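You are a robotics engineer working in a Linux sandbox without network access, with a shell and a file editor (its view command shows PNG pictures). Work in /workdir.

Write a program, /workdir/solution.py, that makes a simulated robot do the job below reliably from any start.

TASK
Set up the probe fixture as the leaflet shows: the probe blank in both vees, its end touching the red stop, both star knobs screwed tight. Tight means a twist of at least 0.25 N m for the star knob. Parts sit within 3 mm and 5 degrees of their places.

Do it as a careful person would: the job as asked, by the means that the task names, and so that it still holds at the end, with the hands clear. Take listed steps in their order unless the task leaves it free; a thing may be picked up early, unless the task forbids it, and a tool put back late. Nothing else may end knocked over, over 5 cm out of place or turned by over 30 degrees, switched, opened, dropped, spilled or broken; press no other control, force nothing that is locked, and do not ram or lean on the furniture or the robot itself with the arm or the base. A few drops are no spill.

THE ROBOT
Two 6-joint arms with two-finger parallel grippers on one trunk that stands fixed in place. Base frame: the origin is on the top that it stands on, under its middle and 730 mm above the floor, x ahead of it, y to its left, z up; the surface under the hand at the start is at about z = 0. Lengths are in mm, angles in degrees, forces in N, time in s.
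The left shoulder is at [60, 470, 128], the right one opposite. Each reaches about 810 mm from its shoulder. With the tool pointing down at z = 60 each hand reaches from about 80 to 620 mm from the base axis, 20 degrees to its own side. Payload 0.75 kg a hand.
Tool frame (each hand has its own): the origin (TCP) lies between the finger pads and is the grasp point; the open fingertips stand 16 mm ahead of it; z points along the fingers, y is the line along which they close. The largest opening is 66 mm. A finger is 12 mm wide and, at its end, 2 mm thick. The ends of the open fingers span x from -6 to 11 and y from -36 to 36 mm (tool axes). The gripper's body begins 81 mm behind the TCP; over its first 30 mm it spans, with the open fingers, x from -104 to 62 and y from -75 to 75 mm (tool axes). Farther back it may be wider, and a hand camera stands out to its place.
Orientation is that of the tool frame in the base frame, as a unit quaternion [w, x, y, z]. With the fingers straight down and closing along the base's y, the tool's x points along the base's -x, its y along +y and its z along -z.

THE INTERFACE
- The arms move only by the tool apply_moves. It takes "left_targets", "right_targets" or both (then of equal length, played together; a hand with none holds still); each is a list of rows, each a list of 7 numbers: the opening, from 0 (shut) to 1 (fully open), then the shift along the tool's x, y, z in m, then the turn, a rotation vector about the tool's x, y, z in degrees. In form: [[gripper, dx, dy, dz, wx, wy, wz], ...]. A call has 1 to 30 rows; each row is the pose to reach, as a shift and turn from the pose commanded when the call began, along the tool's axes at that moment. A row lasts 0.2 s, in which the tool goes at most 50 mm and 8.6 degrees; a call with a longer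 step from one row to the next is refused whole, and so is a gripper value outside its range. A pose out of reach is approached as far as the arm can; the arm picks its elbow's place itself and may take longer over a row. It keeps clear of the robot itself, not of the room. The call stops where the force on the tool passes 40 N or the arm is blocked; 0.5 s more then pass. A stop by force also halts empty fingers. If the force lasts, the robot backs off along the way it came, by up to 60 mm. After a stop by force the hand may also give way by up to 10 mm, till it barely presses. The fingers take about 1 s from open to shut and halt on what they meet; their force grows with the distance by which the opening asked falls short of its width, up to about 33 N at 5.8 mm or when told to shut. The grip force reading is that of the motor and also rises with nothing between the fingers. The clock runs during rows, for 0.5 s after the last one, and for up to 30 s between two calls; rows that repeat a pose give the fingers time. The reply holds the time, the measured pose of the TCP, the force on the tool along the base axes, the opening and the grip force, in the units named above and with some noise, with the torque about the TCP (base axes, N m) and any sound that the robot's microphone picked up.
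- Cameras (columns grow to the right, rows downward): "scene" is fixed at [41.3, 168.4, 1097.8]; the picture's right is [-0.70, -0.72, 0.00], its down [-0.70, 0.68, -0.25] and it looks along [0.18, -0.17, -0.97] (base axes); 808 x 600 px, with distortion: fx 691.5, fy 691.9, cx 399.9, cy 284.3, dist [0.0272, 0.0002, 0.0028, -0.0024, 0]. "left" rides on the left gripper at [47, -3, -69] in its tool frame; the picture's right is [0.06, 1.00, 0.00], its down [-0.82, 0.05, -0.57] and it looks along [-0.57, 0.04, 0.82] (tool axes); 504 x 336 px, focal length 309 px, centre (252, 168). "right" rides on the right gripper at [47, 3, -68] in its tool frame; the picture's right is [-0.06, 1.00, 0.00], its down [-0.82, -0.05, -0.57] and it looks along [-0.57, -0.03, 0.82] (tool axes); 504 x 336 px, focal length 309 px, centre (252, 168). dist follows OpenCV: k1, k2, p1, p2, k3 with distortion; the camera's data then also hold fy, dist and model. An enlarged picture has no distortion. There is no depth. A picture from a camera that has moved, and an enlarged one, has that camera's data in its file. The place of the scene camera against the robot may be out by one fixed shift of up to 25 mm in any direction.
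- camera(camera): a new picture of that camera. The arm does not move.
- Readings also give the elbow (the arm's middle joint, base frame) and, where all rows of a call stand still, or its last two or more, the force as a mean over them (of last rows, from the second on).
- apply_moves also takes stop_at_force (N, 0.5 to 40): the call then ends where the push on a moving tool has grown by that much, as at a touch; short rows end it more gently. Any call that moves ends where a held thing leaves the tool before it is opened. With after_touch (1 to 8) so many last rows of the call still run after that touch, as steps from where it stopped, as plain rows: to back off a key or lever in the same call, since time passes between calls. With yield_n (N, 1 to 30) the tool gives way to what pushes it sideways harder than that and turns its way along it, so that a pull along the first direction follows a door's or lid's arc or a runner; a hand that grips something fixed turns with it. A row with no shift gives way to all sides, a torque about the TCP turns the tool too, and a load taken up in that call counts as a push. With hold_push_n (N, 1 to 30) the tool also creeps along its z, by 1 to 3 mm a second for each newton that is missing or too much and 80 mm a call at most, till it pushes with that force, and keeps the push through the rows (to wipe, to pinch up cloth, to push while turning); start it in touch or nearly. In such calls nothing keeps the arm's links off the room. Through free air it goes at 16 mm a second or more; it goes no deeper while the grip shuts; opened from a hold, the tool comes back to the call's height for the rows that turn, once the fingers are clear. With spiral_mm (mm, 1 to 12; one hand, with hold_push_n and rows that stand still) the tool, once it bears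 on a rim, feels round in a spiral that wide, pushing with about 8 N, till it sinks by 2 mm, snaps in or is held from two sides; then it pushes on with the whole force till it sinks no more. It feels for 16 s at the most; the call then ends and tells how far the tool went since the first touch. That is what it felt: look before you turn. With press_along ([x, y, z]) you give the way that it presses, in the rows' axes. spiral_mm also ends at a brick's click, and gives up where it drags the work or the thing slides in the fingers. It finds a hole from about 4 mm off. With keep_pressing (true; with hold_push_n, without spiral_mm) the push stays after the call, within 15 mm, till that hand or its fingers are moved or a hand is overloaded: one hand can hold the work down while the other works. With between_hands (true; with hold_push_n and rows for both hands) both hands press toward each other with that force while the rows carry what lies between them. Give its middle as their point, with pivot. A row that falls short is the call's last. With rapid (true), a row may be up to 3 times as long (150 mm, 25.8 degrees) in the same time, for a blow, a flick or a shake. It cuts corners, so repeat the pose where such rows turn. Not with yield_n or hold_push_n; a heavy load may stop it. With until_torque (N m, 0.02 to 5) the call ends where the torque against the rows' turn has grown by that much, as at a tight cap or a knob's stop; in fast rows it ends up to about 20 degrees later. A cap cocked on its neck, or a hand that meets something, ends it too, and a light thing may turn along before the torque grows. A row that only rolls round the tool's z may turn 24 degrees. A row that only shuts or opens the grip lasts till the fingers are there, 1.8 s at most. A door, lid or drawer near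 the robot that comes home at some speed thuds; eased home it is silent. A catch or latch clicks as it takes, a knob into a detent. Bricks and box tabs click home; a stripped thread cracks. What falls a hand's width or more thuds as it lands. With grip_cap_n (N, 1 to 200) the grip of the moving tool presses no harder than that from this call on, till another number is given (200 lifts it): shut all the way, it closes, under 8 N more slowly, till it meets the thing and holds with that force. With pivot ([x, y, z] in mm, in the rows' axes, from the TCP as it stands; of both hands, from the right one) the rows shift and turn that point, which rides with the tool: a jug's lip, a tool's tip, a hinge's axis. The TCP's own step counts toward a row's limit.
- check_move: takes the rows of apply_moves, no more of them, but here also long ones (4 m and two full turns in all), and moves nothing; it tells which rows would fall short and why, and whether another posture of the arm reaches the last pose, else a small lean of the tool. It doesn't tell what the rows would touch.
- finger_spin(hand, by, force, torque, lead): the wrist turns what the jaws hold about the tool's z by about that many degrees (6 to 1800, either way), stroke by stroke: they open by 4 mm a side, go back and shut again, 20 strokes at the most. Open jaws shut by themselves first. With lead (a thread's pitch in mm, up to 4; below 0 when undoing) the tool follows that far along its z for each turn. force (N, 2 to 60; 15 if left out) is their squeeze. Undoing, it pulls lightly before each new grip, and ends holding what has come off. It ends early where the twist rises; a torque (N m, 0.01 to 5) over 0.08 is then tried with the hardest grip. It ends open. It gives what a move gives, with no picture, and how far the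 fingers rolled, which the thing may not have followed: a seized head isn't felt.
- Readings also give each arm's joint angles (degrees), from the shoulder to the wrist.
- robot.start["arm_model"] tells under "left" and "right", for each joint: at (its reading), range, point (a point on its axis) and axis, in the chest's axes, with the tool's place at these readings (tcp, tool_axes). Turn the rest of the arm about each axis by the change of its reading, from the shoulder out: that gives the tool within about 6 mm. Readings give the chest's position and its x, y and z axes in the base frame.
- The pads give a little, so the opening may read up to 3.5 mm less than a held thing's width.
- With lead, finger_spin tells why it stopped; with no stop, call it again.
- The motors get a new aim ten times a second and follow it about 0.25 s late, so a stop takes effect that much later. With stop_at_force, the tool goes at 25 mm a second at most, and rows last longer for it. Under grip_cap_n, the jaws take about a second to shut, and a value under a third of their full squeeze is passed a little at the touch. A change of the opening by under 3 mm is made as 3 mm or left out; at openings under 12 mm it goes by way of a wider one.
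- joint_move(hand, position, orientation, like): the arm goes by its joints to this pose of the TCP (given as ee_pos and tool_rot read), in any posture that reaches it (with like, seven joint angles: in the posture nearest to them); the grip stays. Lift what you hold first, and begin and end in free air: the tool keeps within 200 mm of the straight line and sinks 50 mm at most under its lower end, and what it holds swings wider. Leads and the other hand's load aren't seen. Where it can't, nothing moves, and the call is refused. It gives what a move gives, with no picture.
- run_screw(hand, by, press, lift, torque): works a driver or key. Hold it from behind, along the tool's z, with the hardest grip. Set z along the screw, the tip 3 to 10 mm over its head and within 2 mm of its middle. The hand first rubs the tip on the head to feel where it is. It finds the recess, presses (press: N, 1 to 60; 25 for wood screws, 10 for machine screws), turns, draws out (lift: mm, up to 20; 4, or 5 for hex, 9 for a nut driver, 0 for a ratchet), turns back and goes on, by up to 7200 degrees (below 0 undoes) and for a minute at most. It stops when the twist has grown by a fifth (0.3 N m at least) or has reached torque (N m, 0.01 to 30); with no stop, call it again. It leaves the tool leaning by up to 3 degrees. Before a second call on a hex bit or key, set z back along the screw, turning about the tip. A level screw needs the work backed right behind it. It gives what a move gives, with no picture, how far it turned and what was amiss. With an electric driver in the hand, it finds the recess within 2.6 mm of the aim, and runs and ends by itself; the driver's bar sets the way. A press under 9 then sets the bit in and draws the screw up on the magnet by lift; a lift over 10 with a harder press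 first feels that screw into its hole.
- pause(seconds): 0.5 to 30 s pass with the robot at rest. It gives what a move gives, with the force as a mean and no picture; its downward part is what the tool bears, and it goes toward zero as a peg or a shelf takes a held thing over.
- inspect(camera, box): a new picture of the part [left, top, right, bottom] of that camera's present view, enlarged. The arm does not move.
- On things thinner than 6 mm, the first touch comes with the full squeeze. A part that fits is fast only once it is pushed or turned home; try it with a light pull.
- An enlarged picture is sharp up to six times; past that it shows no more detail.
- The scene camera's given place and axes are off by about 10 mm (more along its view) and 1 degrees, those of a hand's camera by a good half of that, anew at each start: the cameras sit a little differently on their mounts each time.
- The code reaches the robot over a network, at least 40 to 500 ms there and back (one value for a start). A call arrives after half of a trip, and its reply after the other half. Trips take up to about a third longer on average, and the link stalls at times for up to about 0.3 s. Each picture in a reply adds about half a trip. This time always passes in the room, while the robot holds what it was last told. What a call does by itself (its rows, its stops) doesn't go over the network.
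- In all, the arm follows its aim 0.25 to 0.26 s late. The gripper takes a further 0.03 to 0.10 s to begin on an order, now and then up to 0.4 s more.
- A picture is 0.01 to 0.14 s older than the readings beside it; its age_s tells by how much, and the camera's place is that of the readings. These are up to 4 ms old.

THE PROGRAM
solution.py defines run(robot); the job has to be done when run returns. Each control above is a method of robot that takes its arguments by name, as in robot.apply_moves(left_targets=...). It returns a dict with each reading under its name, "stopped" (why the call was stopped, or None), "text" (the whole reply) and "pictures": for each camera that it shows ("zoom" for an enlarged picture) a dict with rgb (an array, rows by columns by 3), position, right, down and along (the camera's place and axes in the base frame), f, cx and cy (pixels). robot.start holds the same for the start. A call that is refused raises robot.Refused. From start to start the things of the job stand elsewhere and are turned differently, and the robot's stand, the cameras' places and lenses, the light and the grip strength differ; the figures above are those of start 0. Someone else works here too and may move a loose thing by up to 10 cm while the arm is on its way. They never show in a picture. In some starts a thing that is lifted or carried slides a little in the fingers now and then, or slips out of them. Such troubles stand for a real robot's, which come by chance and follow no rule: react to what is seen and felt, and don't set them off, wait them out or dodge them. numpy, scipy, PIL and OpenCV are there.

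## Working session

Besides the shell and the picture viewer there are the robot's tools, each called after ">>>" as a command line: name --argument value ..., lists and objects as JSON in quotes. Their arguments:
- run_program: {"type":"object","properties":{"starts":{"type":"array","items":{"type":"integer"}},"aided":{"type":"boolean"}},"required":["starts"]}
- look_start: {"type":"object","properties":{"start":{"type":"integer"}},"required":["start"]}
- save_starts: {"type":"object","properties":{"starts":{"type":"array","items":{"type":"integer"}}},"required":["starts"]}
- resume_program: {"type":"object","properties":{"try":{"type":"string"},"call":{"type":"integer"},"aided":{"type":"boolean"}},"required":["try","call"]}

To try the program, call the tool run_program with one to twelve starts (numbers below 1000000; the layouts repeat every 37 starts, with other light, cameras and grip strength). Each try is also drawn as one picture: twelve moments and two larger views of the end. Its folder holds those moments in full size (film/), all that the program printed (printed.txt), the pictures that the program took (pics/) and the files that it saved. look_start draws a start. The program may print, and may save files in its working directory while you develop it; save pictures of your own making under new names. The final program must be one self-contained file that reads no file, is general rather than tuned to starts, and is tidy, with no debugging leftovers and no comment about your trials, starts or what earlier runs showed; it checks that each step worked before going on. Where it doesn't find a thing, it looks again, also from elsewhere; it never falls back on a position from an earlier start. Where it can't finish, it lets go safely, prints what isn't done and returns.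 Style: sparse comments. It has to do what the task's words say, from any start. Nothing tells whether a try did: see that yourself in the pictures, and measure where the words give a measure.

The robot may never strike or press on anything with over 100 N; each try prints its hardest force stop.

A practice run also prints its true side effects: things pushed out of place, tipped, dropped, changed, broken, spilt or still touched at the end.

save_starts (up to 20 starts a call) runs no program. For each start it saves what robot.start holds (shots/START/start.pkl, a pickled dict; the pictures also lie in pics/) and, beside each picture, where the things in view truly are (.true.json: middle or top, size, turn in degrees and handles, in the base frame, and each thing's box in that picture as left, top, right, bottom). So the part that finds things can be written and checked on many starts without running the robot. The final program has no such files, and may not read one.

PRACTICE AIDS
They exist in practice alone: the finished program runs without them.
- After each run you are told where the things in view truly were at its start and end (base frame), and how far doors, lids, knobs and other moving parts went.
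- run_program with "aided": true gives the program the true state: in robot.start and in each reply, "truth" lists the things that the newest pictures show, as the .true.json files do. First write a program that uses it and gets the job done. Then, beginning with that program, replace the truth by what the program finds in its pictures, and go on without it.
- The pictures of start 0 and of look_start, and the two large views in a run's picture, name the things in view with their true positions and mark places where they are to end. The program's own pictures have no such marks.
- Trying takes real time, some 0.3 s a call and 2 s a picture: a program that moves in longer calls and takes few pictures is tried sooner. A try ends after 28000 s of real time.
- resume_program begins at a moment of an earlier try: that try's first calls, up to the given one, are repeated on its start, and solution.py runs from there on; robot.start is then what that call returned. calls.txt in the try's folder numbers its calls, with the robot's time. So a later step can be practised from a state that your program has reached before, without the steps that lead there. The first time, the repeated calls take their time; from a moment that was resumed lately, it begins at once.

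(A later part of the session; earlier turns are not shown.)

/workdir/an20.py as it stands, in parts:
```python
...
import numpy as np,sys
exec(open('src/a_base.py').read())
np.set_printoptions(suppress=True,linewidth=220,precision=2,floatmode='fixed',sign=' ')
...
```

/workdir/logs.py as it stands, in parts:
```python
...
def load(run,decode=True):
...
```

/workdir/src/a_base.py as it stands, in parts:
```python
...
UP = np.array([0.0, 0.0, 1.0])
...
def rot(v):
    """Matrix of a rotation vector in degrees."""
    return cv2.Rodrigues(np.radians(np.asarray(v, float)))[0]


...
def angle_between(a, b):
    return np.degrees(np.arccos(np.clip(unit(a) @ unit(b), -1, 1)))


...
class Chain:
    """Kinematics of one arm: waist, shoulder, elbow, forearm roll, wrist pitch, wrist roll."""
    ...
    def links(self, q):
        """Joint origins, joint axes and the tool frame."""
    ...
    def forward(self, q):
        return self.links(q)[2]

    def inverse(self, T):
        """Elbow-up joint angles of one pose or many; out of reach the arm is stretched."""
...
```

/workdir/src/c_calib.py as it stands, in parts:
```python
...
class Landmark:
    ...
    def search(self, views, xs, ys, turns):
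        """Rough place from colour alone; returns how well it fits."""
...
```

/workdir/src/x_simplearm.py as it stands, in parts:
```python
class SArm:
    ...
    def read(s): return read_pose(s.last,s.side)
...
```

```bash
cd /workdir && cat src/x_exp3.py det0.py src/x_exp5.py cal1.py logs.py mont.py
```

```text
SURVEY=[(260,300,90,-10),(460,340,60,-10),(140,140,0,-10),(260,60,0,-10),(220,220,-90,-10),(420,220,-90,-10),(480,380,-120,-10),(330,470,-120,-10),(340,140,-175,-10),(340,380,-175,-25)]
def spread(*s): return np.diag(np.array(s,float)**-2)
class Job:
    def __init__(s,robot):
        s.robot=robot; s.arms={h:Arm(robot,h) for h in ('left','right')}
        s.cal=Calibration({h:a.rig for h,a in s.arms.items()}); s.parts=[]; s.views=[]
        s.logf=open('log.txt','w')
    def log(s,*a):
        print('%d|%.0f'%(s.robot.n,max(x.reply['time_s'] for x in s.arms.values())),*a,file=s.logf,flush=True)
    def terrain(s,without=None):
        t=Terrain(); G=t.grid()
        t.height[:]=np.where(abs(G[...,1]-8)<235,np.clip((G[...,0]-510)*1.38,0,270),0)
        for name,m in s.cal.marks.items():
            if m.place is None: continue
            t.height[m.covers(G)]=m.top
            for sh,T in FURNISHINGS[name]: t.add(sh,m.T@T)
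        for a in s.arms.values():
            r=np.linalg.norm((G-a.chain.shoulder)[...,:2],axis=-1); t.height[r<100]=20; t.height[r<62]=130
        t.height[np.linalg.norm(G[...,:2],axis=-1)<50]=500
        for p in s.parts:
            if p is not without: t.add(p.kind.shape,p.T)
        return t
    def travel(s,arm,T,terrain,load=np.zeros((0,3)),rest=2):
        arm.follow(route(arm,terrain,T,load),rest=rest)
    def park(s,arm):
        sg=np.sign(arm.chain.shoulder[1]); arm.grip=1; s.travel(arm,frame(tool_axes(0),[330,420*sg,200]),s.terrain(),rest=0)
    def survey(s):
        t=s.terrain()
        for a in s.arms.values(): s.park(a)
        for h,a in s.arms.items():
            sg=np.sign(a.chain.shoulder[1]); V=[]
            for x,y,yaw,lean in SURVEY:
                T=frame(tool_axes(yaw*sg,lean),[x,y*sg,200])
                if not np.isfinite(posture_cost(a,T)): s.log('skip',x,y); continue
                s.travel(a,T,t); V.append(a.look())
            learn_mat_colour(V)
            s.cal.marks[h].search(V,(230,470),sorted((sg*150,sg*450)),range(-24,25,3)); s.cal.settle(V,(40,25,14,8,4)); s.views+=V
            s.park(a)
        V=s.views; P=s.cal.marks['plate']; P.search(V,(150,470),(-170,220),range(0,180,4)); s.cal.settle(V,(20,10,6))
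        d=[]
        for k in range(2):
            P.place[2]+=180; X=apply(P.T,np.c_[HOLES,np.full(8,20)])
            d.append(np.mean(np.concatenate([(v.tones(v.project(X))[:,0])[v.clear(v.project(X))] for v in V])))
        if d[0]<d[1]: P.place[2]+=180
        s.cal.settle(V,(4,3,2)); t=s.terrain()
        for h,a in s.arms.items():
            W=[]
            for T in viewpoints(a,t,apply(P.T,[0,0,20]),190,3): s.travel(a,T,t); W.append(a.look())
            for T in viewpoints(a,t,apply(s.cal.marks[h].T,[-70,-70*np.sign(a.chain.shoulder[1]),9]),150,2): s.travel(a,T,t); W.append(a.look())
            s.cal.settle(W,(5,3,2)); s.views+=W
            F=[W[-1]]
            for w in (36,10): a.open_to(w); a.send([a.aim]); F.append(a.look())
            F.append(a.look(apply(a.pose,FINGERTIP),30))
            s.log('fingers',a.rig.locate_fingers(F)); s.park(a)
        s.log('misfit',[s.cal.misfit(s.views,n) for n in s.cal.marks],P.place)
    def refit(s,part,reaches=(2,1.2,.8,.6)):
        T=fit_pose(part.kind.shape,part.T,part.views[-4:],reaches,spread(.1,.1,10,3,3,1) if part.level and part.kind is not BLANK else spread(5,5,5,3,3,3))
        s.log('  refit',part.kind.name,T[:3,3]-part.T[:3,3],T[:3,3]); part.T=T
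        s.robot.note('fit',kind=part.kind.name,T=T,cam=part.views[-1].T)
    def inhand(s,arm,part,H):
        v=arm.look(apply(arm.pose@H,part.kind.shape.centre),min(2.2*part.kind.shape.radius,90)); v.set_pose(arm.rig.mount)
        H2=fit_pose(part.kind.shape,H,[v],(2,1.2,.8,.5),spread(1,2,1,1.5,.5,1.5))
        c=part.kind.point; s.log('  inhand',apply(H2,c)-apply(H,c),rotvec(H2[:3,:3]@H[:3,:3].T),'w',arm.width)
        s.robot.note('fit',kind=part.kind.name,T=H2,T0=H,cam=arm.rig.mount); return H2
    def state(s,arm,tool,point,tag):
        r=arm.reply; s.log('   ',tag,arm.error(tool,point),rotvec(arm.pose[:3,:3]@tool[:3,:3].T),'F',r[arm.side+'_ft_force'],'lag',arm.q-arm.aim,'w',arm.width,r['stopped'] or '')
    def install(s,part,seat,offset=0,method='plain'):
        kind=part.kind; arm=s.arms[kind.side]; full=s.terrain()
        for T in viewpoints(arm,full,part.centre,160,2):
            arm.grip=1; s.travel(arm,T,full); part.views.append(arm.look(part.centre,2*kind.shape.radius+30))
        s.refit(part,(5,4,3,2,1.2,.8,.6))
        t=s.terrain(part); goal=s.cal.marks['plate'].T@seat
        take=tool_costs(arm,t,(part.T@kind.likenesses)[None]@kind.grasps[:,None],kind.widths+14,45)
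        put=tool_costs(arm,t,(goal@kind.likenesses)[None]@kind.grasps[:,None],kind.widths+8,kind.entry+20)
        total=take.min(1)+put.min(1)+kind.flaws; g=total.argmin(); G=kind.grasps[g]
        s.log(kind.name,'cost',total[g],'lean',angle_between(G[:3,2],-UP),method,offset)
        if not np.isfinite(total[g]): return
        part.T=part.T@kind.likenesses[take[g].argmin()]
        arm.grip=min(1,(kind.widths[g]+14)/66)
        tool=part.T@G; s.travel(arm,shifted(tool,retreat(tool)*45),full)
        part.views.append(arm.look(part.centre,2*kind.shape.radius+16)); s.refit(part); tool=part.T@G
        arm.slide(shifted(tool,retreat(tool)*22)); s.state(arm,shifted(tool,retreat(tool)*22),FINGERTIP,'22')
        arm.correct(shifted(tool,retreat(tool)*14)); arm.correct(shifted(tool,retreat(tool)*6)); arm.settle(tool,across=.5,height=.6); s.state(arm,tool,FINGERTIP,'grasp')
        part.views.append(arm.look(part.centre,2*kind.shape.radius+16)); s.refit(part)
        arm.open_to(0); s.state(arm,tool,FINGERTIP,'shut')
        H=inv(arm.pose)@part.T; H[1,3]-=apply(H,apply(G,FINGERTIP-[0,0,4]))[1]
        H=s.inhand(arm,part,H)
        arm.slide(shifted(arm.pose,UP*45),rest=2); H=s.inhand(arm,part,H)
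        put=tool_costs(arm,t,(goal@kind.likenesses@inv(H))[None],kind.widths[g:g+1]+8,kind.entry+20)[0]; Lk=kind.likenesses[put.argmin()]
        tool=goal@Lk@inv(H)
        s.travel(arm,shifted(tool,UP*(kind.entry+20)),t,apply(H,kind.shape.skin[::17]))
        v=arm.look(); s.views.append(v); s.cal.measure([v],2,t.hides); s.cal.solve(.5,1); s.log('  misfit',s.cal.misfit([v],'plate'))
        H=s.inhand(arm,part,H)
        goal=s.cal.marks['plate'].T@seat; tool=shifted(goal@Lk@inv(H),[offset,0,0]); point=apply(H,kind.point)
        arm.correct(shifted(tool,UP*(kind.entry+12)),point); arm.correct(shifted(tool,UP*(kind.entry+7)),point)
        ok=arm.settle(shifted(tool,UP*(kind.entry+3)),point,across=.25); s.state(arm,tool,point,'hover %s'%ok)
        arm.look(apply(arm.pose,point),40); s.robot.note('fit',kind=kind.name,T=arm.pose@H,cam=arm.rig.camera_pose(arm.q),plate=s.cal.marks['plate'].T)
        if kind is KNOB:
            for k in range(3): arm.advance(-UP*3); s.state(arm,tool,point,'down')
            for k in range(6):
                r=s.robot.finger_spin(hand=arm.side,by=1800,lead=1.25,torque=.4); arm.take(r); arm.aim=arm.q; arm.grip=arm.width/66
                s.state(arm,tool,point,'spin'); s.log([l for l in r['text'].split('\n') if not l.startswith(('left_','right_','chest'))])
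                arm.look(apply(arm.pose,point),60)
                if r['stopped']: break
        elif method=='plain':
            left=kind.entry+3+6
            while left>0:
                d=min(left,4 if kind.entry<20 else 6); left-=d
                st=arm.advance(-UP*d); s.state(arm,tool,point,'down')
                if st: break
        elif method=='touch':
            arm.advance(-UP*(kind.entry+12),pace=2,stop_at_force=8); s.state(arm,tool,point,'touch')
        elif method=='spiral':
            arm.advance(-UP*3); s.state(arm,tool,point,'down')
            r=s.robot.apply_moves(**{arm.side+'_targets':[[arm.grip,0,0,0,0,0,0]]*10},hold_push_n=12,spiral_mm=4,press_along=(arm.pose[:3,:3].T@-UP).tolist())
            arm.take(r); arm.aim=arm.q; s.state(arm,tool,point,'spiral'); s.log([l for l in r['text'].split('\n') if not l.startswith(('left_','right_','chest'))])
        if kind is not KNOB:
            s.inhand(arm,part,H)
            arm.open_to(kind.widths[g]+8); s.state(arm,tool,point,'open')
        arm.slide(shifted(arm.pose,UP*50),rest=2)
        part.T=goal@Lk; part.views=[arm.look(part.centre,2*kind.shape.radius+20)]; s.refit(part); part.seat=seat
def run(robot):
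    np.set_printoptions(suppress=True,linewidth=220,precision=2)
    robot=Rec(robot); J=Job(robot); J.survey()
    truth=robot.truth; pl=[t for t in truth.values() if t['name']=='tooling plate'][0]
    G=J.cal.marks['plate'].T@inv(frame(rot([0,0,pl['yaw']]),[*pl['centre'][:2],0]))
    N={'dowel pin':PIN,'heel post':POST,'end stop':STOP,'height setter':SETTER,'thick washer':WASHER,'dowelled vee block':VEE,'strap clamp':STRAP,'star knob':KNOB,'probe blank':BLANK}
    for t in truth.values():
        k=N.get(t['name'])
        if k is None: continue
        R=G[:3,:3]@rot([0,0,t['yaw']])@rot([0,90 if k is BLANK else t['tilt'],0])
        J.parts.append(Part(k,frame(R,apply(G,t['centre'])-R@k.shape.centre),t['tilt']==0))
    last=None
    for kind in STEPS:
        if last and last!=kind.side: J.park(J.arms[last])
        last=kind.side
        for i,(p,seat) in enumerate(zip([p for p in J.parts if p.kind is kind and p.level],kind.seats)):
            o,m=0,'plain'
            if kind is PIN: o,m=[(0,'plain'),(1,'plain'),(2.5,'spiral'),(0,'touch')][i]
            J.install(p,seat,o,m)
    J.park(J.arms[last])
from cal1 import *
from dims import mk,P0,NAME,gauge,draw,crop
rng=np.random.default_rng(0)
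class K:
    def __init__(s,name,colour,rests,count,side): s.name,s.colour,s.count,s.side=name,colour,count,side; s.shape=mk(name,P0[name]) if name!='probe' else turned([(2,0),(2,199)]); s.rests=[rot(r) for r in rests]
U,Ly,I=(0,0,0),(90,0,0),(180,0,0)
KINDS=[K('vee',is_steel,[U],2,'left'),K('probe',is_steel,[Ly],1,'left'),K('pin',is_steel,[U,Ly],4,'left'),K('stop',is_red,[U,Ly,I],1,'right'),K('setter',is_brass,[U,Ly,I],1,'right'),K('strap',is_blue,[U],2,'right'),K('knob',is_black,[U,(55,0,0),Ly,I],2,'right'),K('washer',is_steel,[U],2,'right'),K('post',is_black,[U,Ly],2,'right')]
def likelihood(shape,R,p,views,colours,tol):
    """R,p: rotations and centre positions"""
    total,seen=np.zeros((2,len(p)),np.float32); hue=np.zeros(len(p),np.float32)
    S=shape.sketches-shape.centre.astype('f4')
    for v,colour in zip(views,colours):
        d=v.eye-p; i=np.flatnonzero(v.clear(v.project(p))&((d*d).sum(1)<400**2))
        if not len(i): continue
        side=((d[i,None].astype('f4')@R[i])[:,0]@SIDES.T).argmax(1); C=v.T[:3,:3].astype('f4')
        c=S[side]@(R[i].transpose(0,2,1)@C)-(d[i].astype('f4')@C)[:,None]
        k=v.f/np.maximum(c[...,2],1); u,w=c[...,0]*k+np.float32(v.centre[0]+.5),c[...,1]*k+np.float32(v.centre[1]+.5)
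        way=np.round(np.arctan2(u[:,31:62]-u[:,:31],w[:,:31]-w[:,31:62])*(8/np.pi)).astype(int)%8
        H,W=v.hidden.shape; at=np.clip(w,0,H-1).astype(int)*W+np.clip(u,0,W-1).astype(int)
        ok=(v.hidden.ravel()[at]==0)&(u>1)&(u<W-1)&(w>1)&(w<H-1)
        gap=v.edge_gaps().ravel()[way*(H*W)+at[:,:31]]/(8*np.hypot(1.3,tol*k[:,:1]))
        total[i]+=(np.maximum(1-gap*gap,0)*ok[:,:31]).mean(1); seen[i]+=ok[:,:31].mean(1)
        hue[i]+=(colour.ravel()[at[:,62:]]*ok[:,62:]).mean(1)
    return total/(seen+.7),hue/(seen+.7),seen
def turns(v): return Rotation.from_rotvec(v,degrees=True).as_matrix().astype('f4')
def spaced(p,score,gap,count):
    order=np.argsort(-score); keep=[]
    while len(order) and len(keep)<count:
        keep.append(order[0]); order=order[np.linalg.norm(p[order]-p[order[0]],axis=1)>gap]
    return np.array(keep)
def propose(kind,views,C,box,N=12000):
    sh=kind.shape; colours=[kind.colour(tones(v.rgb)-v.rig.mat).astype('f4') for v in views]
    G=np.stack([*np.meshgrid(np.arange(*box[:2],2.),np.arange(*box[2:],2.)),np.zeros((len(np.arange(*box[2:],2.)),len(np.arange(*box[:2],2.))))],-1).reshape(-1,3)
    free=np.ones(len(G),bool)
    for n,m in C.marks.items():
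        G[m.covers(G),2]=m.top
        if n=='plate': free&=~m.covers(G,12)
    G=G[free]; Rs,ps=[],[]
    for R0 in kind.rests:
        z=(sh.corners-sh.centre)@R0[2]; base=22 if kind.name=='probe' else 8 if kind.name=='washer' else 0
        X=G+UP*(z.max()-z.min()-2+base); own,seen=np.zeros((2,len(X)))
        for v,c in zip(views,colours):
            uv=v.project(X); ok=v.clear(uv); own+=ok*remap(c,uv); seen+=ok
        w=np.maximum(own/(seen+.7)-.3,0)**2
        if not w.any(): continue
        n=N//len(kind.rests); i=evenly(w,n); tilt=rng.normal(0,14,(n,3))*[1,1,0]*(rng.random((n,1))<.35)
        Rs.append(turns(tilt)@turns(rng.uniform(0,360,(n,1))*UP)@R0.astype('f4')); ps.append(G[i]+UP*(base-z.min())+rng.normal(0,1,(n,3))*[1,1,0]+UP*rng.normal(0,.2,(n,1))*np.linalg.norm(tilt,axis=1,keepdims=True))
    R,p=np.concatenate(Rs),np.concatenate(ps)
    def rate(R,p,tol):
        e,h,s=likelihood(sh,R,p,views,colours,tol); return e+.5*h
    sc=rate(R,p,4); i=spaced(p,sc,5,40); R,p=R[i],p[i]
    for tol,keep in ((3.5,40),(3,30),(2.4,20),(1.8,14),(1.3,12),(1,10),(.7,10)):
        n=len(p); m=40; part=(rng.random((n*m,6))<.5)*rng.normal(0,tol*.6,(n*m,6)); part[::m]=0
        R=turns(part[:,:3]*57/sh.radius)@R.repeat(m,0); p=p.repeat(m,0)+part[:,3:]
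        sc=rate(R,p,tol); i=sc.reshape(n,m).argmax(1)+m*np.arange(n); i=i[spaced(p[i],sc[i],3,keep)]; R,p=R[i],p[i]
    out=[]
    for r,c in zip(R,p):
        r=Rotation.from_matrix(r).as_matrix(); T=frame(r,c-r@sh.centre); V=[v for v in views if v.clear(v.project(c)) and np.linalg.norm(v.eye-c)<400]
        T=fit_pose(sh,T,V,(1.5,1),np.diag(np.array([4,4,4,2,2,2.])**-2)); c=apply(T,sh.centre)
        out.append((T,c,*[x[0] for x in likelihood(sh,T[None,:3,:3].astype('f4'),c[None],views,colours,.5)]))
    return out
if __name__=='__main__':
  import sys
  for st in [int(a) for a in sys.argv[1:]] or ALL:
    C,S,tr=cached(st); G=gauge(C,tr); t0=time.time(); print('start',st)
    for kind in KINDS:
        V=[x['v'] for x in S if x['tag'] in('survey',) and x['v'].rig.side==kind.side]
        out=propose(kind,V,C,(70,600,90,520) if kind.side=='left' else (100,600,-520,-40))
        out.sort(key=lambda o:-(o[2]+.5*o[3])); out=[out[i] for i in spaced(np.array([o[1] for o in out]),-np.arange(len(out)),9,kind.count+2)]
        truth=[(apply(G,t['centre']),t['tilt']) for t in tr if NAME.get(t['name'])==kind.name]; s=''
        for T,c,e,h,n in out:
            d=[np.linalg.norm(c-x) for x,_ in truth] or [99]; j=np.argmin(d); tilt=angle_between(T[:3,2],UP)
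            s+=' | %s e%.2f h%.2f n%.0f'%('OK %.0f/%.0f'%(tilt,truth[j][1]) if d[j]<3 else '~%.0f'%d[j] if d[j]<15 else 'x(%d,%d,%d)'%tuple(c),e,h,n)
        print(' ',kind.name,len(truth),s)
    print('  t %.1f'%(time.time()-t0))


import pickle,re
def quat(R):
    x,y,z,w=Rotation.from_matrix(R).as_quat(); return [w,x,y,z]
def run(robot):
    H=('left','right'); rng=np.random.default_rng(3); out=[]
    ch={h:Chain(robot.start['arm_model'][h],np.array(robot.start['chest position'])) for h in H}; aim={}
    for h,sg in (('right',-1),('left',1)):
        aim[h]=frame(tool_axes(0),[330,450*sg,220]); robot.joint_move(hand=h,position=aim[h][:3,3].tolist(),orientation=quat(aim[h][:3,:3]))
    for i in range(700):
        h=H[i%2]; c=ch[h]; sg=np.sign(c.shoulder[1])
        if i<520:
            az=-sg*rng.uniform(-15,85); z=rng.choice([25,45,70,110,160]); R=rot([0,0,az])@rot(rng.normal(0,16,3)*[1,1,0])@tool_axes(rng.uniform(-165,165))
            P=[frame(R,c.shoulder*[1,1,0]+heading(az)*r+UP*z) for r in np.arange(300,70,-8.)]
        else:
            z=rng.choice([25,70,130]); y=rng.uniform(-120,220)*sg; R=rot([0,0,-sg*70])@rot(rng.normal(0,16,3)*[1,1,0])@tool_axes(rng.uniform(-165,165))
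            P=[frame(R,[x,y,z]) for x in np.arange(260,30,-8.)]
        q=c.inverse(np.array(P))
        if c.margin(q[0])<4: continue
        mid=c.forward((c.inverse(aim[h])+q[0])/2); P=[mid]+P
        rows=[[1,*((inv(aim[h])@T)[:3,3]/1000).tolist(),*rotvec((inv(aim[h])@T)[:3,:3]).tolist()] for T in P]
        try: t=robot.check_move(**{h+'_targets':rows})['text']
        except robot.Refused as e: t='REFUSED '+str(e)
        out.append((h,np.array(P),t))
    pickle.dump((robot.start['arm_model'],robot.start['chest position'],out),open('check.pkl','wb'))
from shots import *
for f in ('b_sight','c_calib','d_shapes'): exec(open(f'/workdir/src/{f}.py').read())
def calibrate(st,verbose=True):
    s,S,tr=shots(f'007_start{st}')
    rigs={h:Rig(s,h) for h in ('left','right')}; C=Calibration(rigs)
    for x in S: x['v']=View(rigs[x['side']],x['p'],x['read'][x['side']+'_width'])
    t0=time.time(); sc=[]
    for h,sg in (('left',1),('right',-1)):
        V=[x['v'] for x in S if x['side']==h and x['tag']=='survey']
        learn_mat_colour(V)
        sc.append(C.marks[h].search(V,(230,470),sorted((sg*150,sg*450)),range(-24,25,3)))
        C.settle(V,(40,25,14,8,4))
    V=[x['v'] for x in S if x['tag'] in('survey','plate')]
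    for v in V: v.refresh()
    P=C.marks['plate']; sc.append(P.search(V,(150,470),(-170,220),range(0,180,4)))
    C.settle(V,(20,10,6))
    d=[]
    for k in range(2):
        P.place[2]+=180; X=apply(P.T,np.c_[HOLES,np.full(8,22)])
        d.append(np.mean(np.concatenate([(v.tones(v.project(X))[:,0])[v.clear(v.project(X))] for v in V])))
    if d[0]<d[1]: P.place[2]+=180
    P.place[2]=wrap(P.place[2])
    C.settle(V,(4,3,2,2))
    C.settle(V+[x['v'] for x in S if x['tag']=='close' and not x['zoom']],(3,2,2))
    for x in S: x['v'].refresh()
    if verbose:
        print(st,'t %.1f'%(time.time()-t0),np.array(sc),'plate',P.place,tr[0]['centre'][:2],tr[0]['yaw'],'L',C.marks['left'].place,'R',C.marks['right'].place,' '.join('%.2f/%d'%C.misfit(V,n) for n in C.marks))
    return C,S,tr
ALL=(0,1,4,9,11,14,16,20,28,32,34,36)
def cached(st):
    import os
    f=f'tmp/cal{st}.pkl'
    if not os.path.exists(f):
        C,S,tr=calibrate(st); pickle.dump(({h:(r.errors,r.mat) for h,r in C.rigs.items()},{n:m.place for n,m in C.marks.items()}),open(f,'wb'))
    e,m=pickle.load(open(f,'rb')); s,S,tr=shots(f'007_start{st}')
    rigs={h:Rig(s,h) for h in e}; C=Calibration(rigs)
    for h in e: rigs[h].set_errors(e[h][0]); rigs[h].mat=e[h][1]
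    for n in m: C.marks[n].place=m[n]
    for x in S: x['v']=View(rigs[x['side']],x['p'],x['read'][x['side']+'_width'])
    for h in rigs: rigs[h].fm=rigs[h].locate_fingers([x['v'] for x in S if x['side']==h and x['tag']=='finger' and x['v'].width>5])
    for x in S: x['v'].refresh()
    return C,S,tr
if __name__=='__main__':
    for st in ALL:
        C,S,tr=cached(st)
        for r in C.rigs.values(): D=r.bracket@inv(r.mount); print('   %.2f'%r.fm,rotvec(D[:3,:3]),apply(D,[3,0,16])-[3,0,16])
import pickle,cv2,glob
def load(run,decode=True):
    d=sorted(glob.glob(f'/workdir/runs/{run}*'))[0]
    out=[]
    with open(d+'/log.pkl','rb') as f:
        while True:
            try: e=pickle.load(f)
            except Exception: break
            if decode:
                for p in e[3].get('pictures',{}).values(): p['rgb']=cv2.imdecode(p['rgb'],cv2.IMREAD_UNCHANGED)
            out.append(e)
    return out
import pickle,sys,numpy as np,cv2
def mont(ims,cols,name,scale=1):
    h=max(i.shape[0] for i in ims); w=max(i.shape[1] for i in ims)
    rows=(len(ims)+cols-1)//cols
    M=np.zeros((rows*h,cols*w,3),np.uint8)
    for k,i in enumerate(ims):
        M[k//cols*h:k//cols*h+i.shape[0],k%cols*w:k%cols*w+i.shape[1]]=i
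    if scale!=1: M=cv2.resize(M,None,fx=scale,fy=scale,interpolation=cv2.INTER_AREA if scale<1 else cv2.INTER_CUBIC)
    cv2.imwrite(name,M[:,:,::-1])
from PIL import Image
def L(p): return np.array(Image.open(p).convert('RGB'))
if __name__=='__main__':
    a=sys.argv[1:]; cols=int(a[0]); sc=float(a[1])
    mont([L(p) for p in a[2:]],cols,'/workdir/tmp/m.png',sc)
```

```bash
cd /workdir && cat > an30.py <<'E'
import pickle,re,collections
exec(open('src/a_base.py').read())
np.set_printoptions(suppress=True,linewidth=200,precision=1)
model,chest,out=pickle.load(open('runs/011_start7/check.pkl','rb'))
print(len(out))
c=collections.Counter(re.sub(r'-?\d+\.?\d*','N',t)[:170] for _,_,t in out)
for k,v in c.most_common(8): print(v,k)
print(out[0][2][:900])
for h in ('left','right'): print(h, model[h]['range'])
E
python an30.py
```

```text
650
146 every row is in reach
31 right hand would fall short: row N, N, N, N, N, N, N, N, N, N, N, N, N, N, N, N, N, N, N, N, N, N, N, N, N, N, N, N, N (row N: joint N at its end (N is at the shoulder); 
29 left hand would fall short: row N, N, N, N, N, N, N, N, N, N, N, N (row N: the arm would meet the robot's body; short by N mm and N degrees; no clear posture reaches the 
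28 right hand would fall short: row N, N, N, N, N, N, N, N, N, N (row N: the arm would meet the robot's body; short by N mm and N degrees; no clear posture reaches the last 
28 left hand would fall short: row N, N, N, N, N, N, N, N, N, N, N, N, N, N, N, N, N, N, N, N, N, N, N, N, N, N, N, N, N (row N: joint N at its end (N is at the shoulder); s
27 left hand would fall short: row N, N, N, N, N, N, N, N, N (row N: the arm would meet the robot's body; short by N mm and N degrees; no clear posture reaches the last pose
25 right hand would fall short: row N, N, N, N, N, N, N, N, N, N, N (row N: the arm would meet the robot's body; short by N mm and N degrees; no clear posture reaches the la
24 left hand would fall short: row N, N, N, N, N, N, N, N, N, N (row N: the arm would meet the robot's body; short by N mm and N degrees; no clear posture reaches the last p
left hand would fall short: row 20, 21, 22, 23, 24, 25, 26, 27, 28, 29, 30 (row 20: the arm would meet the robot's body; short by 3.0 mm and 0.0 degrees; no clear posture reaches the last pose from here)
left [[-175.0, 175.0], [-104.0, 70.0], [0.0, 0.0], [2.0, 178.0], [-175.0, 175.0], [-105.0, 126.0], [-175.0, 175.0]]
right [[-175.0, 175.0], [-104.0, 70.0], [0.0, 0.0], [2.0, 178.0], [-175.0, 175.0], [-105.0, 126.0], [-175.0, 175.0]]
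```

```bash
cd /workdir && cat >> an30.py <<'E'
ch={h:Chain(model[h],np.array(chest)) for h in ('left','right')}
print(ch['left'].crook,ch['left'].upper,ch['left'].fore,ch['left'].hand)
rows=[];free=[]
for h,P,t in out:
    c=ch[h]; q=c.inverse(P); m=re.search(r'\(row (\d+): ([^;]*);',t)
    if not m: 
        free+= [(h,x) for x in q[1:]]; continue
    k=int(m[1])-1
    if 'body' in m[2]:
        o,a,T=c.links(q[k]); r=np.hypot(*(T[:2,3]-c.shoulder[:2])); rw=np.hypot(*(o[3][:2]-c.shoulder[:2]))
        rows.append((h=='left',k,*q[k],r,rw,o[3][2],*T[:3,3],angle_between(T[:3,2],-UP)))
        free+=[(h,x) for x in q[1:max(k,1)]]
    else:
        pass
R=np.array(rows); print(len(R))
print(R[np.argsort(R[:,4])][::6])
pickle.dump((R,free),open('tmp/selfcol.pkl','wb'))
E
python an30.py | tail -75
```

```text
650
146 every row is in reach
31 right hand would fall short: row N, N, N, N, N, N, N, N, N, N, N, N, N, N, N, N, N, N, N, N, N, N, N, N, N, N, N, N, N (row N: joint N at its end (N is at the shoulder); 
29 left hand would fall short: row N, N, N, N, N, N, N, N, N, N, N, N (row N: the arm would meet the robot's body; short by N mm and N degrees; no clear posture reaches the 
28 right hand would fall short: row N, N, N, N, N, N, N, N, N, N (row N: the arm would meet the robot's body; short by N mm and N degrees; no clear posture reaches the last 
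28 left hand would fall short: row N, N, N, N, N, N, N, N, N, N, N, N, N, N, N, N, N, N, N, N, N, N, N, N, N, N, N, N, N (row N: joint N at its end (N is at the shoulder); s
27 left hand would fall short: row N, N, N, N, N, N, N, N, N (row N: the arm would meet the robot's body; short by N mm and N degrees; no clear posture reaches the last pose
25 right hand would fall short: row N, N, N, N, N, N, N, N, N, N, N (row N: the arm would meet the robot's body; short by N mm and N degrees; no clear posture reaches the la
24 left hand would fall short: row N, N, N, N, N, N, N, N, N, N (row N: the arm would meet the robot's body; short by N mm and N degrees; no clear posture reaches the last p
left hand would fall short: row 20, 21, 22, 23, 24, 25, 26, 27, 28, 29, 30 (row 20: the arm would meet the robot's body; short by 3.0 mm and 0.0 degrees; no clear posture reaches the last pose from here)
left [[-175.0, 175.0], [-104.0, 70.0], [0.0, 0.0], [2.0, 178.0], [-175.0, 175.0], [-105.0, 126.0], [-175.0, 175.0]]
right [[-175.0, 175.0], [-104.0, 70.0], [0.0, 0.0], [2.0, 178.0], [-175.0, 175.0], [-105.0, 126.0], [-175.0, 175.0]]
11.222407288427535 305.9070937392593 300.04123050007644 199.7094389356697
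433
[[   1.    20.   -95.1 ...  -12.9   70.    41. ]
 [   0.    21.    95.9 ...   79.6   70.    29.6]
 [   1.    24.   -91.2 ...  -95.9   25.    19.9]
 ...
 [   1.    18.   -70.8 ...  313.3   25.    13.2]
 [   0.    16.    52.7 ... -328.5   25.    19.4]
 [   1.    13.   -61.2 ...  266.9   25.    36.8]]
```

```bash
cd /workdir && cat > an31.py <<'E'
import pickle,numpy as np,sys
np.set_printoptions(suppress=True,linewidth=200,precision=1,threshold=sys.maxsize)
R,free=pickle.load(open('tmp/selfcol.pkl','rb'))
R=R[R[:,1]>1]
print('L k q0..q5 r rw zw x y z tilt')
print(R[np.argsort(R[:,4])][::8])
F=np.array([x for h,x in free]); print(F[:,2].max(),np.percentile(F[:,2],[90,99,99.9]))
E
python an31.py
```

```text
L k q0..q5 r rw zw x y z tilt
[[   1.    20.   -95.1   52.3   46.1   29.3  110.9  -53.8  485.1  570.6  220.6  108.   -12.9   70.    41. ]
 [   0.    26.    88.6   33.6   71.1    3.8   70.1  105.7  524.1  505.8  268.6   60.    53.9   70.     6.3]
 [   0.    21.    87.8   35.1   77.6   -6.6   69.6  141.1  491.2  498.1  223.5  100.    19.3   25.     6.5]
 [   1.    25.   -93.8   26.5   84.4   10.9   79.8 -128.3  433.2  467.4  262.9   68.    36.7   70.    15. ]
 [   0.    28.    93.6   19.2   88.5   -7.8   41.6  131.   543.4  440.7  300.6   44.    72.9  130.    31.3]
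 [   1.    22.   -89.1   19.8   97.2   10.6   41.3  -13.8  500.3  424.9  253.6   92.   -29.4   70.    23.2]
 [   0.    24.    85.3   26.6  104.8   52.2   10.4   37.4  546.3  412.7  171.5   76.    75.8   25.    42.8]
 [   1.    20.   -52.4    1.7  134.9   14.7   87.8 -118.   148.   274.4  207.9  184.7  390.4   70.    46.3]
 [   0.    23.    52.4   -0.3  140.2   -1.8   79.7  -13.5  124.   251.2  198.8  140.2 -375.8   45.    39.6]
 [   0.    27.    58.6  -14.7  141.4   -8.7   96.4  176.5   92.   222.1  254.1  130.7 -411.6  110.    43.8]
 [   1.    21.   -36.4   -6.9  142.7   21.7   82.1  -90.9  140.   232.1  217.8  199.3  457.7   70.    42.3]
 [   0.    20.    12.6   -0.8  143.8   17.5   69.   -74.7  148.   235.9  189.2  181.2 -385.6   25.    34.7]
 [   0.    20.   -28.3  -17.6  144.7   15.9   73.7 -108.2  148.   205.3  250.8  206.5 -489.6   70.    25.2]
 [   0.    20.    69.5  -10.4  145.1  -14.7   69.5   67.9  148.   217.6  222.9  153.5 -355.6   45.    27.1]
 [   0.    18.    46.9   -5.3  145.9  -20.9   63.   -84.6  164.   222.   200.7  209.5 -403.2   25.    28.5]
 [   1.    23.    -2.7  -20.7  146.1    4.9   75.6  -22.7  124.   194.   255.9  183.3  480.4   70.    21.4]
 [   0.    29.    49.   -67.3  146.8  -13.1   94.5  121.6   76.    41.1  353.6  134.  -453.6  160.    14.3]
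 [   1.    19.    13.1  -16.1  147.    -9.8   63.5  -54.5  156.   200.8  236.5  215.7  474.8   45.    16.5]
 [   1.    17.    -8.9   -5.9  147.4  -26.6   61.   -76.6  172.   215.   198.   199.   368.7   25.    30. ]
 [   0.    23.    36.2   -6.9  147.7   -8.1   66.9  174.9  124.   212.6  200.8  172.9 -419.5   25.    28.4]
 [   1.    28.    -9.3  -62.1  147.9  -22.6  101.   -56.5   84.    61.8  343.3   84.3  389.5  160.    23.4]
 [   1.    21.   -77.2  -17.8  148.3   -3.2   65.1  -87.6  140.   193.2  237.1   80.8  331.4   45.    15.8]
 [   0.    19.    59.2  -13.1  148.7    3.9   57.3 -123.3  156.   199.9  219.5  129.6 -330.7   25.    13.3]
 [   0.    18.    49.2  -14.   149.1   -5.8   54.8   60.1  164.   196.8  221.3  178.9 -357.5   25.    10.8]
 [   1.    21.   -16.6  -12.   149.3    8.1   61.   134.3  140.   199.3  213.4  198.9  454.1   25.    19.4]
 [   1.    26.    14.   -38.3  149.7  -17.4   87.   131.   100.   140.   291.   152.1  431.3  110.    25. ]
 [   1.    22.     0.2  -29.4  150.1   -7.6   69.    39.5  132.   162.5  265.5  189.6  445.7   70.    11.8]
 [   1.    26.   -12.   -41.3  150.4  -17.1   86.    75.9  100.   130.1  294.5  126.9  395.6  110.    22.5]
 [   0.    24.    82.3  -47.3  150.8  -12.3   77.8  142.2  116.   111.6  305.4  115.5 -368.5  110.    12.1]
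 [   0.    23.    38.   -43.5  151.   -20.7   79.3  132.3  124.   122.8  296.3  183.5 -461.6  110.    21.2]
 [   0.    27.    86.   -48.5  151.3  -10.6   84.    65.7   92.   107.2  305.1  102.1 -388.5  110.    12.4]
 [   0.    22.   -11.   -50.3  151.8    8.7   70.6   40.3  132.   101.   305.8  191.8 -466.7  110.    11.5]
 [   0.    16.    49.7  -15.7  152.4  -23.5   49.6  141.3  180.   182.   214.9  215.8 -380.4   25.    18.1]
 [   1.    19.   -89.1  -18.   152.5    9.7   52.8   41.1  156.   177.7  221.5   89.1  316.6   25.    10.4]
 [   0.    17.   112.4  -13.   152.9  -37.6   63.5  119.7  172.   183.9  204.5  109.9 -305.7   45.    37. ]
 [   1.    18.    19.7  -17.1  153.1  -19.4   52.1  -65.1  164.   177.2  216.5  223.8  472.8   25.    16.5]
 [   0.    20.    61.   -19.5  153.3    0.5   53.3  -44.4  148.   172.5  223.3  130.3 -340.1   25.     7.1]
 [   1.    20.   -69.3  -36.9  153.7    5.9   60.   -89.4  148.   135.4  268.6  128.3  338.6   70.     6.1]
 [   0.    22.   -14.5  -19.8  154.     2.1   56.6  -24.9  132.   169.3  221.2  189.  -497.3   25.    11. ]
 [   0.    19.    64.5  -26.5  154.3   16.    55.4   16.5  156.   156.6  239.5   83.  -315.9   45.    13.3]
 [   1.    18.    -5.9  -28.5  154.7   -8.2   50.9 -126.2  164.   151.4  243.2  219.1  431.    45.     7.1]
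 [   0.    20.    76.   -31.9  155.1  -27.5   66.1   87.2  148.   142.9  249.9  171.1 -372.6   70.    25.8]
 [   1.    11.   -48.1  -19.3  155.8  -24.8   30.2 -118.8  220.   163.5  213.   172.8  281.    25.    19.7]
 [   0.    17.    53.8  -18.8  156.3  -29.7   48.9  -92.7  172.   162.5  210.2  211.5 -389.2   25.    22. ]
 [   0.    16.    88.6  -24.8  156.7  -33.5   51.2  -10.4  180.   151.6  225.2  149.8 -314.3   45.    25.6]
 [   0.    18.    91.4  -18.4  157.2  -32.1   51.5   47.5  164.   159.2  205.8  139.5 -326.8   25.    25.2]
 [   0.    16.    59.1  -38.2  157.5  -24.6   49.5  160.3  180.   123.   253.9  200.7 -358.1   70.    23. ]
 [   0.    23.    32.4  -65.2  158.1   17.2   70.1    2.5  124.    52.1  292.7  123.7 -364.   110.    23.9]
 [   0.    18.    20.9  -25.4  158.5  -17.4   44.1 -107.2  164.   144.2  219.9  222.8 -452.2   25.    12.7]
 [   0.    17.    35.6  -43.9  159.3   12.4   46.6  -75.4  172.   105.9  256.9  179.3 -346.5   70.    20.7]
 [   1.    20.     8.8  -48.2  159.7    2.5   53.2   36.5  148.    95.2  262.5  204.8  499.4   70.    15.4]
 [   0.    20.    46.3  -27.2  160.9   24.5   48.5  -20.5  148.   132.9  214.9  107.9 -330.2   25.    18.1]
 [   0.    19.   139.9  -44.2  161.5  -52.7  101.5   25.   156.   100.   247.2  152.2 -344.5  160.    64.1]
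 [   0.    14.    36.2  -29.6  163.9    5.1   22.9  -40.2  196.   118.2  208.9  213.7 -348.9   25.    23. ]
 [   1.    13.   -61.2  -27.5  169.6  -70.7   25.    35.   204.    98.7  185.    80.6  266.9   25.    36.8]]
168.32634520395902 [148.5 158.5 163.2]
```

```bash
cd /workdir && cat > an32.py <<'E'
import pickle,sys
exec(open('src/a_base.py').read())
np.set_printoptions(suppress=True,linewidth=200,precision=1,threshold=sys.maxsize)
model,chest,out=pickle.load(open('runs/011_start7/check.pkl','rb'))
ch={h:Chain(model[h],np.array(chest)) for h in ('left','right')}
R,free=pickle.load(open('tmp/selfcol.pkl','rb'))
R=R[R[:,1]>1]
hit=[('left' if r[0] else 'right',r[2:8]) for r in R]
def feats(h,q):
    c=ch[h]; o,a,T=c.links(q); return T,c.shoulder
near=[(h,q) for h,q in hit if q[2]>125]; pole=[(h,q) for h,q in hit if q[2]<=125]
print(len(near),len(pole))
# in waist frame
def wf(h,q):
    q=q.copy(); q[0]=0; T=ch[h].forward(q); T[:2,3]-=ch[h].shoulder[:2]; return T
TN=np.array([wf(h,q) for h,q in near]); TF=np.array([wf(h,q) for h,q in free if q[2]>125])
print(len(TF))
from scipy.optimize import minimize
def dist(T,pts,ztop):
    X=pts@T[:,:3,:3].transpose(0,2,1)+T[:,None,:3,3]
    return np.hypot(np.hypot(X[...,0],X[...,1]),np.maximum(X[...,2]-ztop,0))
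for z in (0,-30,-60,-90,-120,-150,-200):
    d=dist(TN,np.array([[0,0,z]],float),128)[:,0]; f=dist(TF,np.array([[0,0,z]],float),128)[:,0]
    print(z,np.percentile(d,[0,5,50,95,100]),np.percentile(f,[0,1,5]))
def model_(p,T):
    pts=np.array([[0,0,0],[p[0],0,p[1]],[p[2],p[3],p[4]],[p[2],-p[3],p[4]],[p[5],0,p[6]]])
    d=dist(T,pts,p[7])-np.array([p[8],p[9],p[10],p[10],p[11]])
    return d.min(1)
def loss(p): return np.mean(np.sqrt(1+(model_(p,TN)+4)**2))+20*np.mean(np.maximum(-model_(p,TF),0))
best=None
for k in range(6):
    p0=np.array([-70,-100,0,45,-95,40,-90,128,90,120,120,110.])+np.random.randn(12)*10
    r=minimize(loss,p0,method='Powell',options=dict(maxfev=4000)); print(r.fun,r.x,np.percentile(model_(r.x,TN),[0,5,50,95,99,100]),np.percentile(model_(r.x,TF),[0,1,5]))
TP=np.array([ch[h].forward(q) for h,q in pole]); 
for z in (0,-60,-100,-200):
    print(z,np.percentile(dist(TP,np.array([[0,0,z]],float),900)[:,0],[0,5,50,95,100]))
E
OMP_NUM_THREADS=1 python an32.py
```

```text
378 55
8148
0 [ 76.  84. 148. 196. 220.] [ 76.  84. 108.]
-30 [ 75.9  92.7 151.6 184.9 211.1] [ 74.   99.7 117.4]
-60 [ 85.  103.4 154.8 180.5 202.3] [ 81.5 115.1 131.6]
-90 [ 89.1 115.8 157.4 186.  210.4] [ 95.3 128.5 147.2]
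-120 [ 97.9 128.6 161.3 199.7 231.3] [102.3 140.6 161.1]
-150 [114.2 137.4 174.9 215.3 253.4] [116.9 151.1 173.1]
-200 [114.  157.  206.1 254.3 293.2] [120.4 164.5 191.8]
8.689328815248592 [ -16.  -148.5    2.    36.6  -41.7   72.4 -130.6   24.7  125.4  206.6  148.6  132.8] [-23.9 -13.   -1.   16.2  29.7  33.8] [-18.2  -2.2   7.6]
8.647721524799021 [ -19.2 -146.7    2.3   36.9  -41.4   33.  -137.4   24.6  125.5  203.6  148.1  167.9] [-20.6 -12.9  -1.   16.4  29.7  33.8] [-13.7  -2.1   7.7]
9.358006260514774 [  34.4 -113.4    0.7   36.1  -48.4  -14.8 -100.3   26.2  124.5  155.8  151.9  107.5] [-19.2 -12.9  -0.9  22.7  34.   45.2] [-13.   -2.1   8.1]
9.24867981968379 [ -61.5 -162.4    1.5   35.5  -50.2    2.3  -85.    26.2  124.4  180.2  153.1  123.5] [-20.6 -13.1  -0.7  20.1  29.4  33.5] [-13.4  -1.9   8.4]
9.062396834242069 [ 182.1 -124.2    2.    35.6  -48.8  -27.6 -154.3   26.4  124.3   54.4  152.   203.1] [-20.5 -13.   -1.   19.2  29.4  33.5] [-14.7  -2.    7.8]
9.240115675107923 [ -31.2  -94.8    1.7   35.4  -50.1  -47.5 -137.    25.6  124.8  161.7  153.3  174.3] [-20.9 -12.9  -0.8  20.2  29.5  33.6] [-13.8  -1.7   8.3]
0 [ 37.4  53.8  83.6 125.4 174.8]
-60 [ 34.7  53.9  79.1 110.2 154.5]
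-100 [ 34.7  48.6  79.9 117.9 142.3]
-200 [ 16.1  26.7  80.3 149.8 175.2]
```

```bash
cd /workdir && cat > an33.py <<'E'
import pickle,sys
exec(open('src/a_base.py').read())
np.set_printoptions(suppress=True,linewidth=200,precision=1,threshold=sys.maxsize)
model,chest,out=pickle.load(open('runs/011_start7/check.pkl','rb'))
ch={h:Chain(model[h],np.array(chest)) for h in ('left','right')}
R,free=pickle.load(open('tmp/selfcol.pkl','rb'))
R=R[R[:,1]>1]
near=[('left' if r[0] else 'right',r[2:8]) for r in R if r[4]>125]
F=[(h,q) for h,q in free if q[2]>133]
def prep(S):
    T=np.array([ch[h].forward(q) for h,q in S]); T[:,:2,3]-=np.array([ch[h].shoulder[:2] for h,q in S]); Q=np.array([q for h,q in S])
    top=np.array([rot([0,0,q[0]])@rot([0,q[1],0])@UP for q in Q]); return T,top,Q
A,B=prep(near),prep(F[::2])
def seg(X,a,b):
    d=b-a; t=np.clip(((X-a)*d).sum(-1)/(d*d).sum(-1),0,1); return np.linalg.norm(X-a-t[...,None]*d,axis=-1)
from scipy.optimize import minimize
def parts(p,S):
    T,top,Q=S
    pts=np.array([[0,0,0],[p[0],0,p[1]],[p[2],p[3],p[4]],[p[2],-p[3],p[4]],[p[5],0,p[6]]]); X=pts@T[:,:3,:3].transpose(0,2,1)+T[:,None,:3,3]
    r=np.array([p[8],p[9],p[10],p[10],p[11]])
    base=seg(X,np.array([0,0,-50.]),np.array([0,0,p[7]]))-r-p[13]
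    up=seg(X,np.array([0,0,128.]),(128*UP+top*300)[:,None])-r-p[12]
    return np.concatenate([base,up],1)
def m(p,S): return parts(p,S).min(1)
def loss(p): return np.mean(np.sqrt(1+(m(p,A)+4)**2))+20*np.mean(np.maximum(-m(p,B),0))
for k in range(5):
    p0=np.array([-70,-100,0,45,-95,40,-90,50,30,30,30,30,40,90.])+np.random.randn(14)*8
    r=minimize(loss,p0,method='Powell',options=dict(maxfev=5000)); print('%.1f'%r.fun,r.x,np.percentile(m(r.x,A),[0,5,50,95,99,100]),np.percentile(m(r.x,B),[0,1,5]),np.bincount(parts(r.x,A).argmin(1)))
E
OMP_NUM_THREADS=1 python an33.py
```

```text
8.5 [ -42.5 -116.4    2.4   38.3  -41.6   33.6 -120.    19.5   19.1   66.7   44.9   57.5   30.8  104.4] [-19.7 -12.5  -0.4  13.7  21.5  26.1] [-12.9  -2.2   5.6] [ 25  10 150 128  16   0   4  25  18   2]
8.4 [ -12.7 -122.3    2.6   38.6  -38.5   23.1 -119.5   19.9   22.1   93.    46.2   69.1   28.1  101.1] [-19.9 -12.8  -0.5  13.2  19.6  24.3] [-13.1  -2.4   5.5] [ 25  21 148 121  17   0   6  21  18   1]
8.5 [ -46.4 -114.6    2.5   37.9  -42.    57.6 -138.2   22.    21.6   65.5   48.6   50.2   28.3  100.1] [-19.8 -12.4  -0.6  13.6  22.   26.2] [-13.1  -2.5   5.2] [ 25  10 151 128  14   0   3  25  18   4]
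8.4 [ -14.3 -127.2    2.2   37.8  -39.9   20.2 -121.4   19.9    9.9   82.9   35.1   59.5   40.   113.2] [-19.9 -13.   -0.5  13.2  20.1  24.8] [-13.1  -2.3   5.5] [ 25  20 147 121  17   0   6  23  18   1]
8.6 [  -8.1 -104.5    1.    36.2  -46.9    7.2  -93.3   24.6   19.5   85.1   49.6   67.4   30.7  101.3] [-18.9 -13.1  -0.9  14.5  22.8  26.7] [-12.1  -2.5   5.3] [ 25  32 143 119   8   0   6  25  19   1]
```

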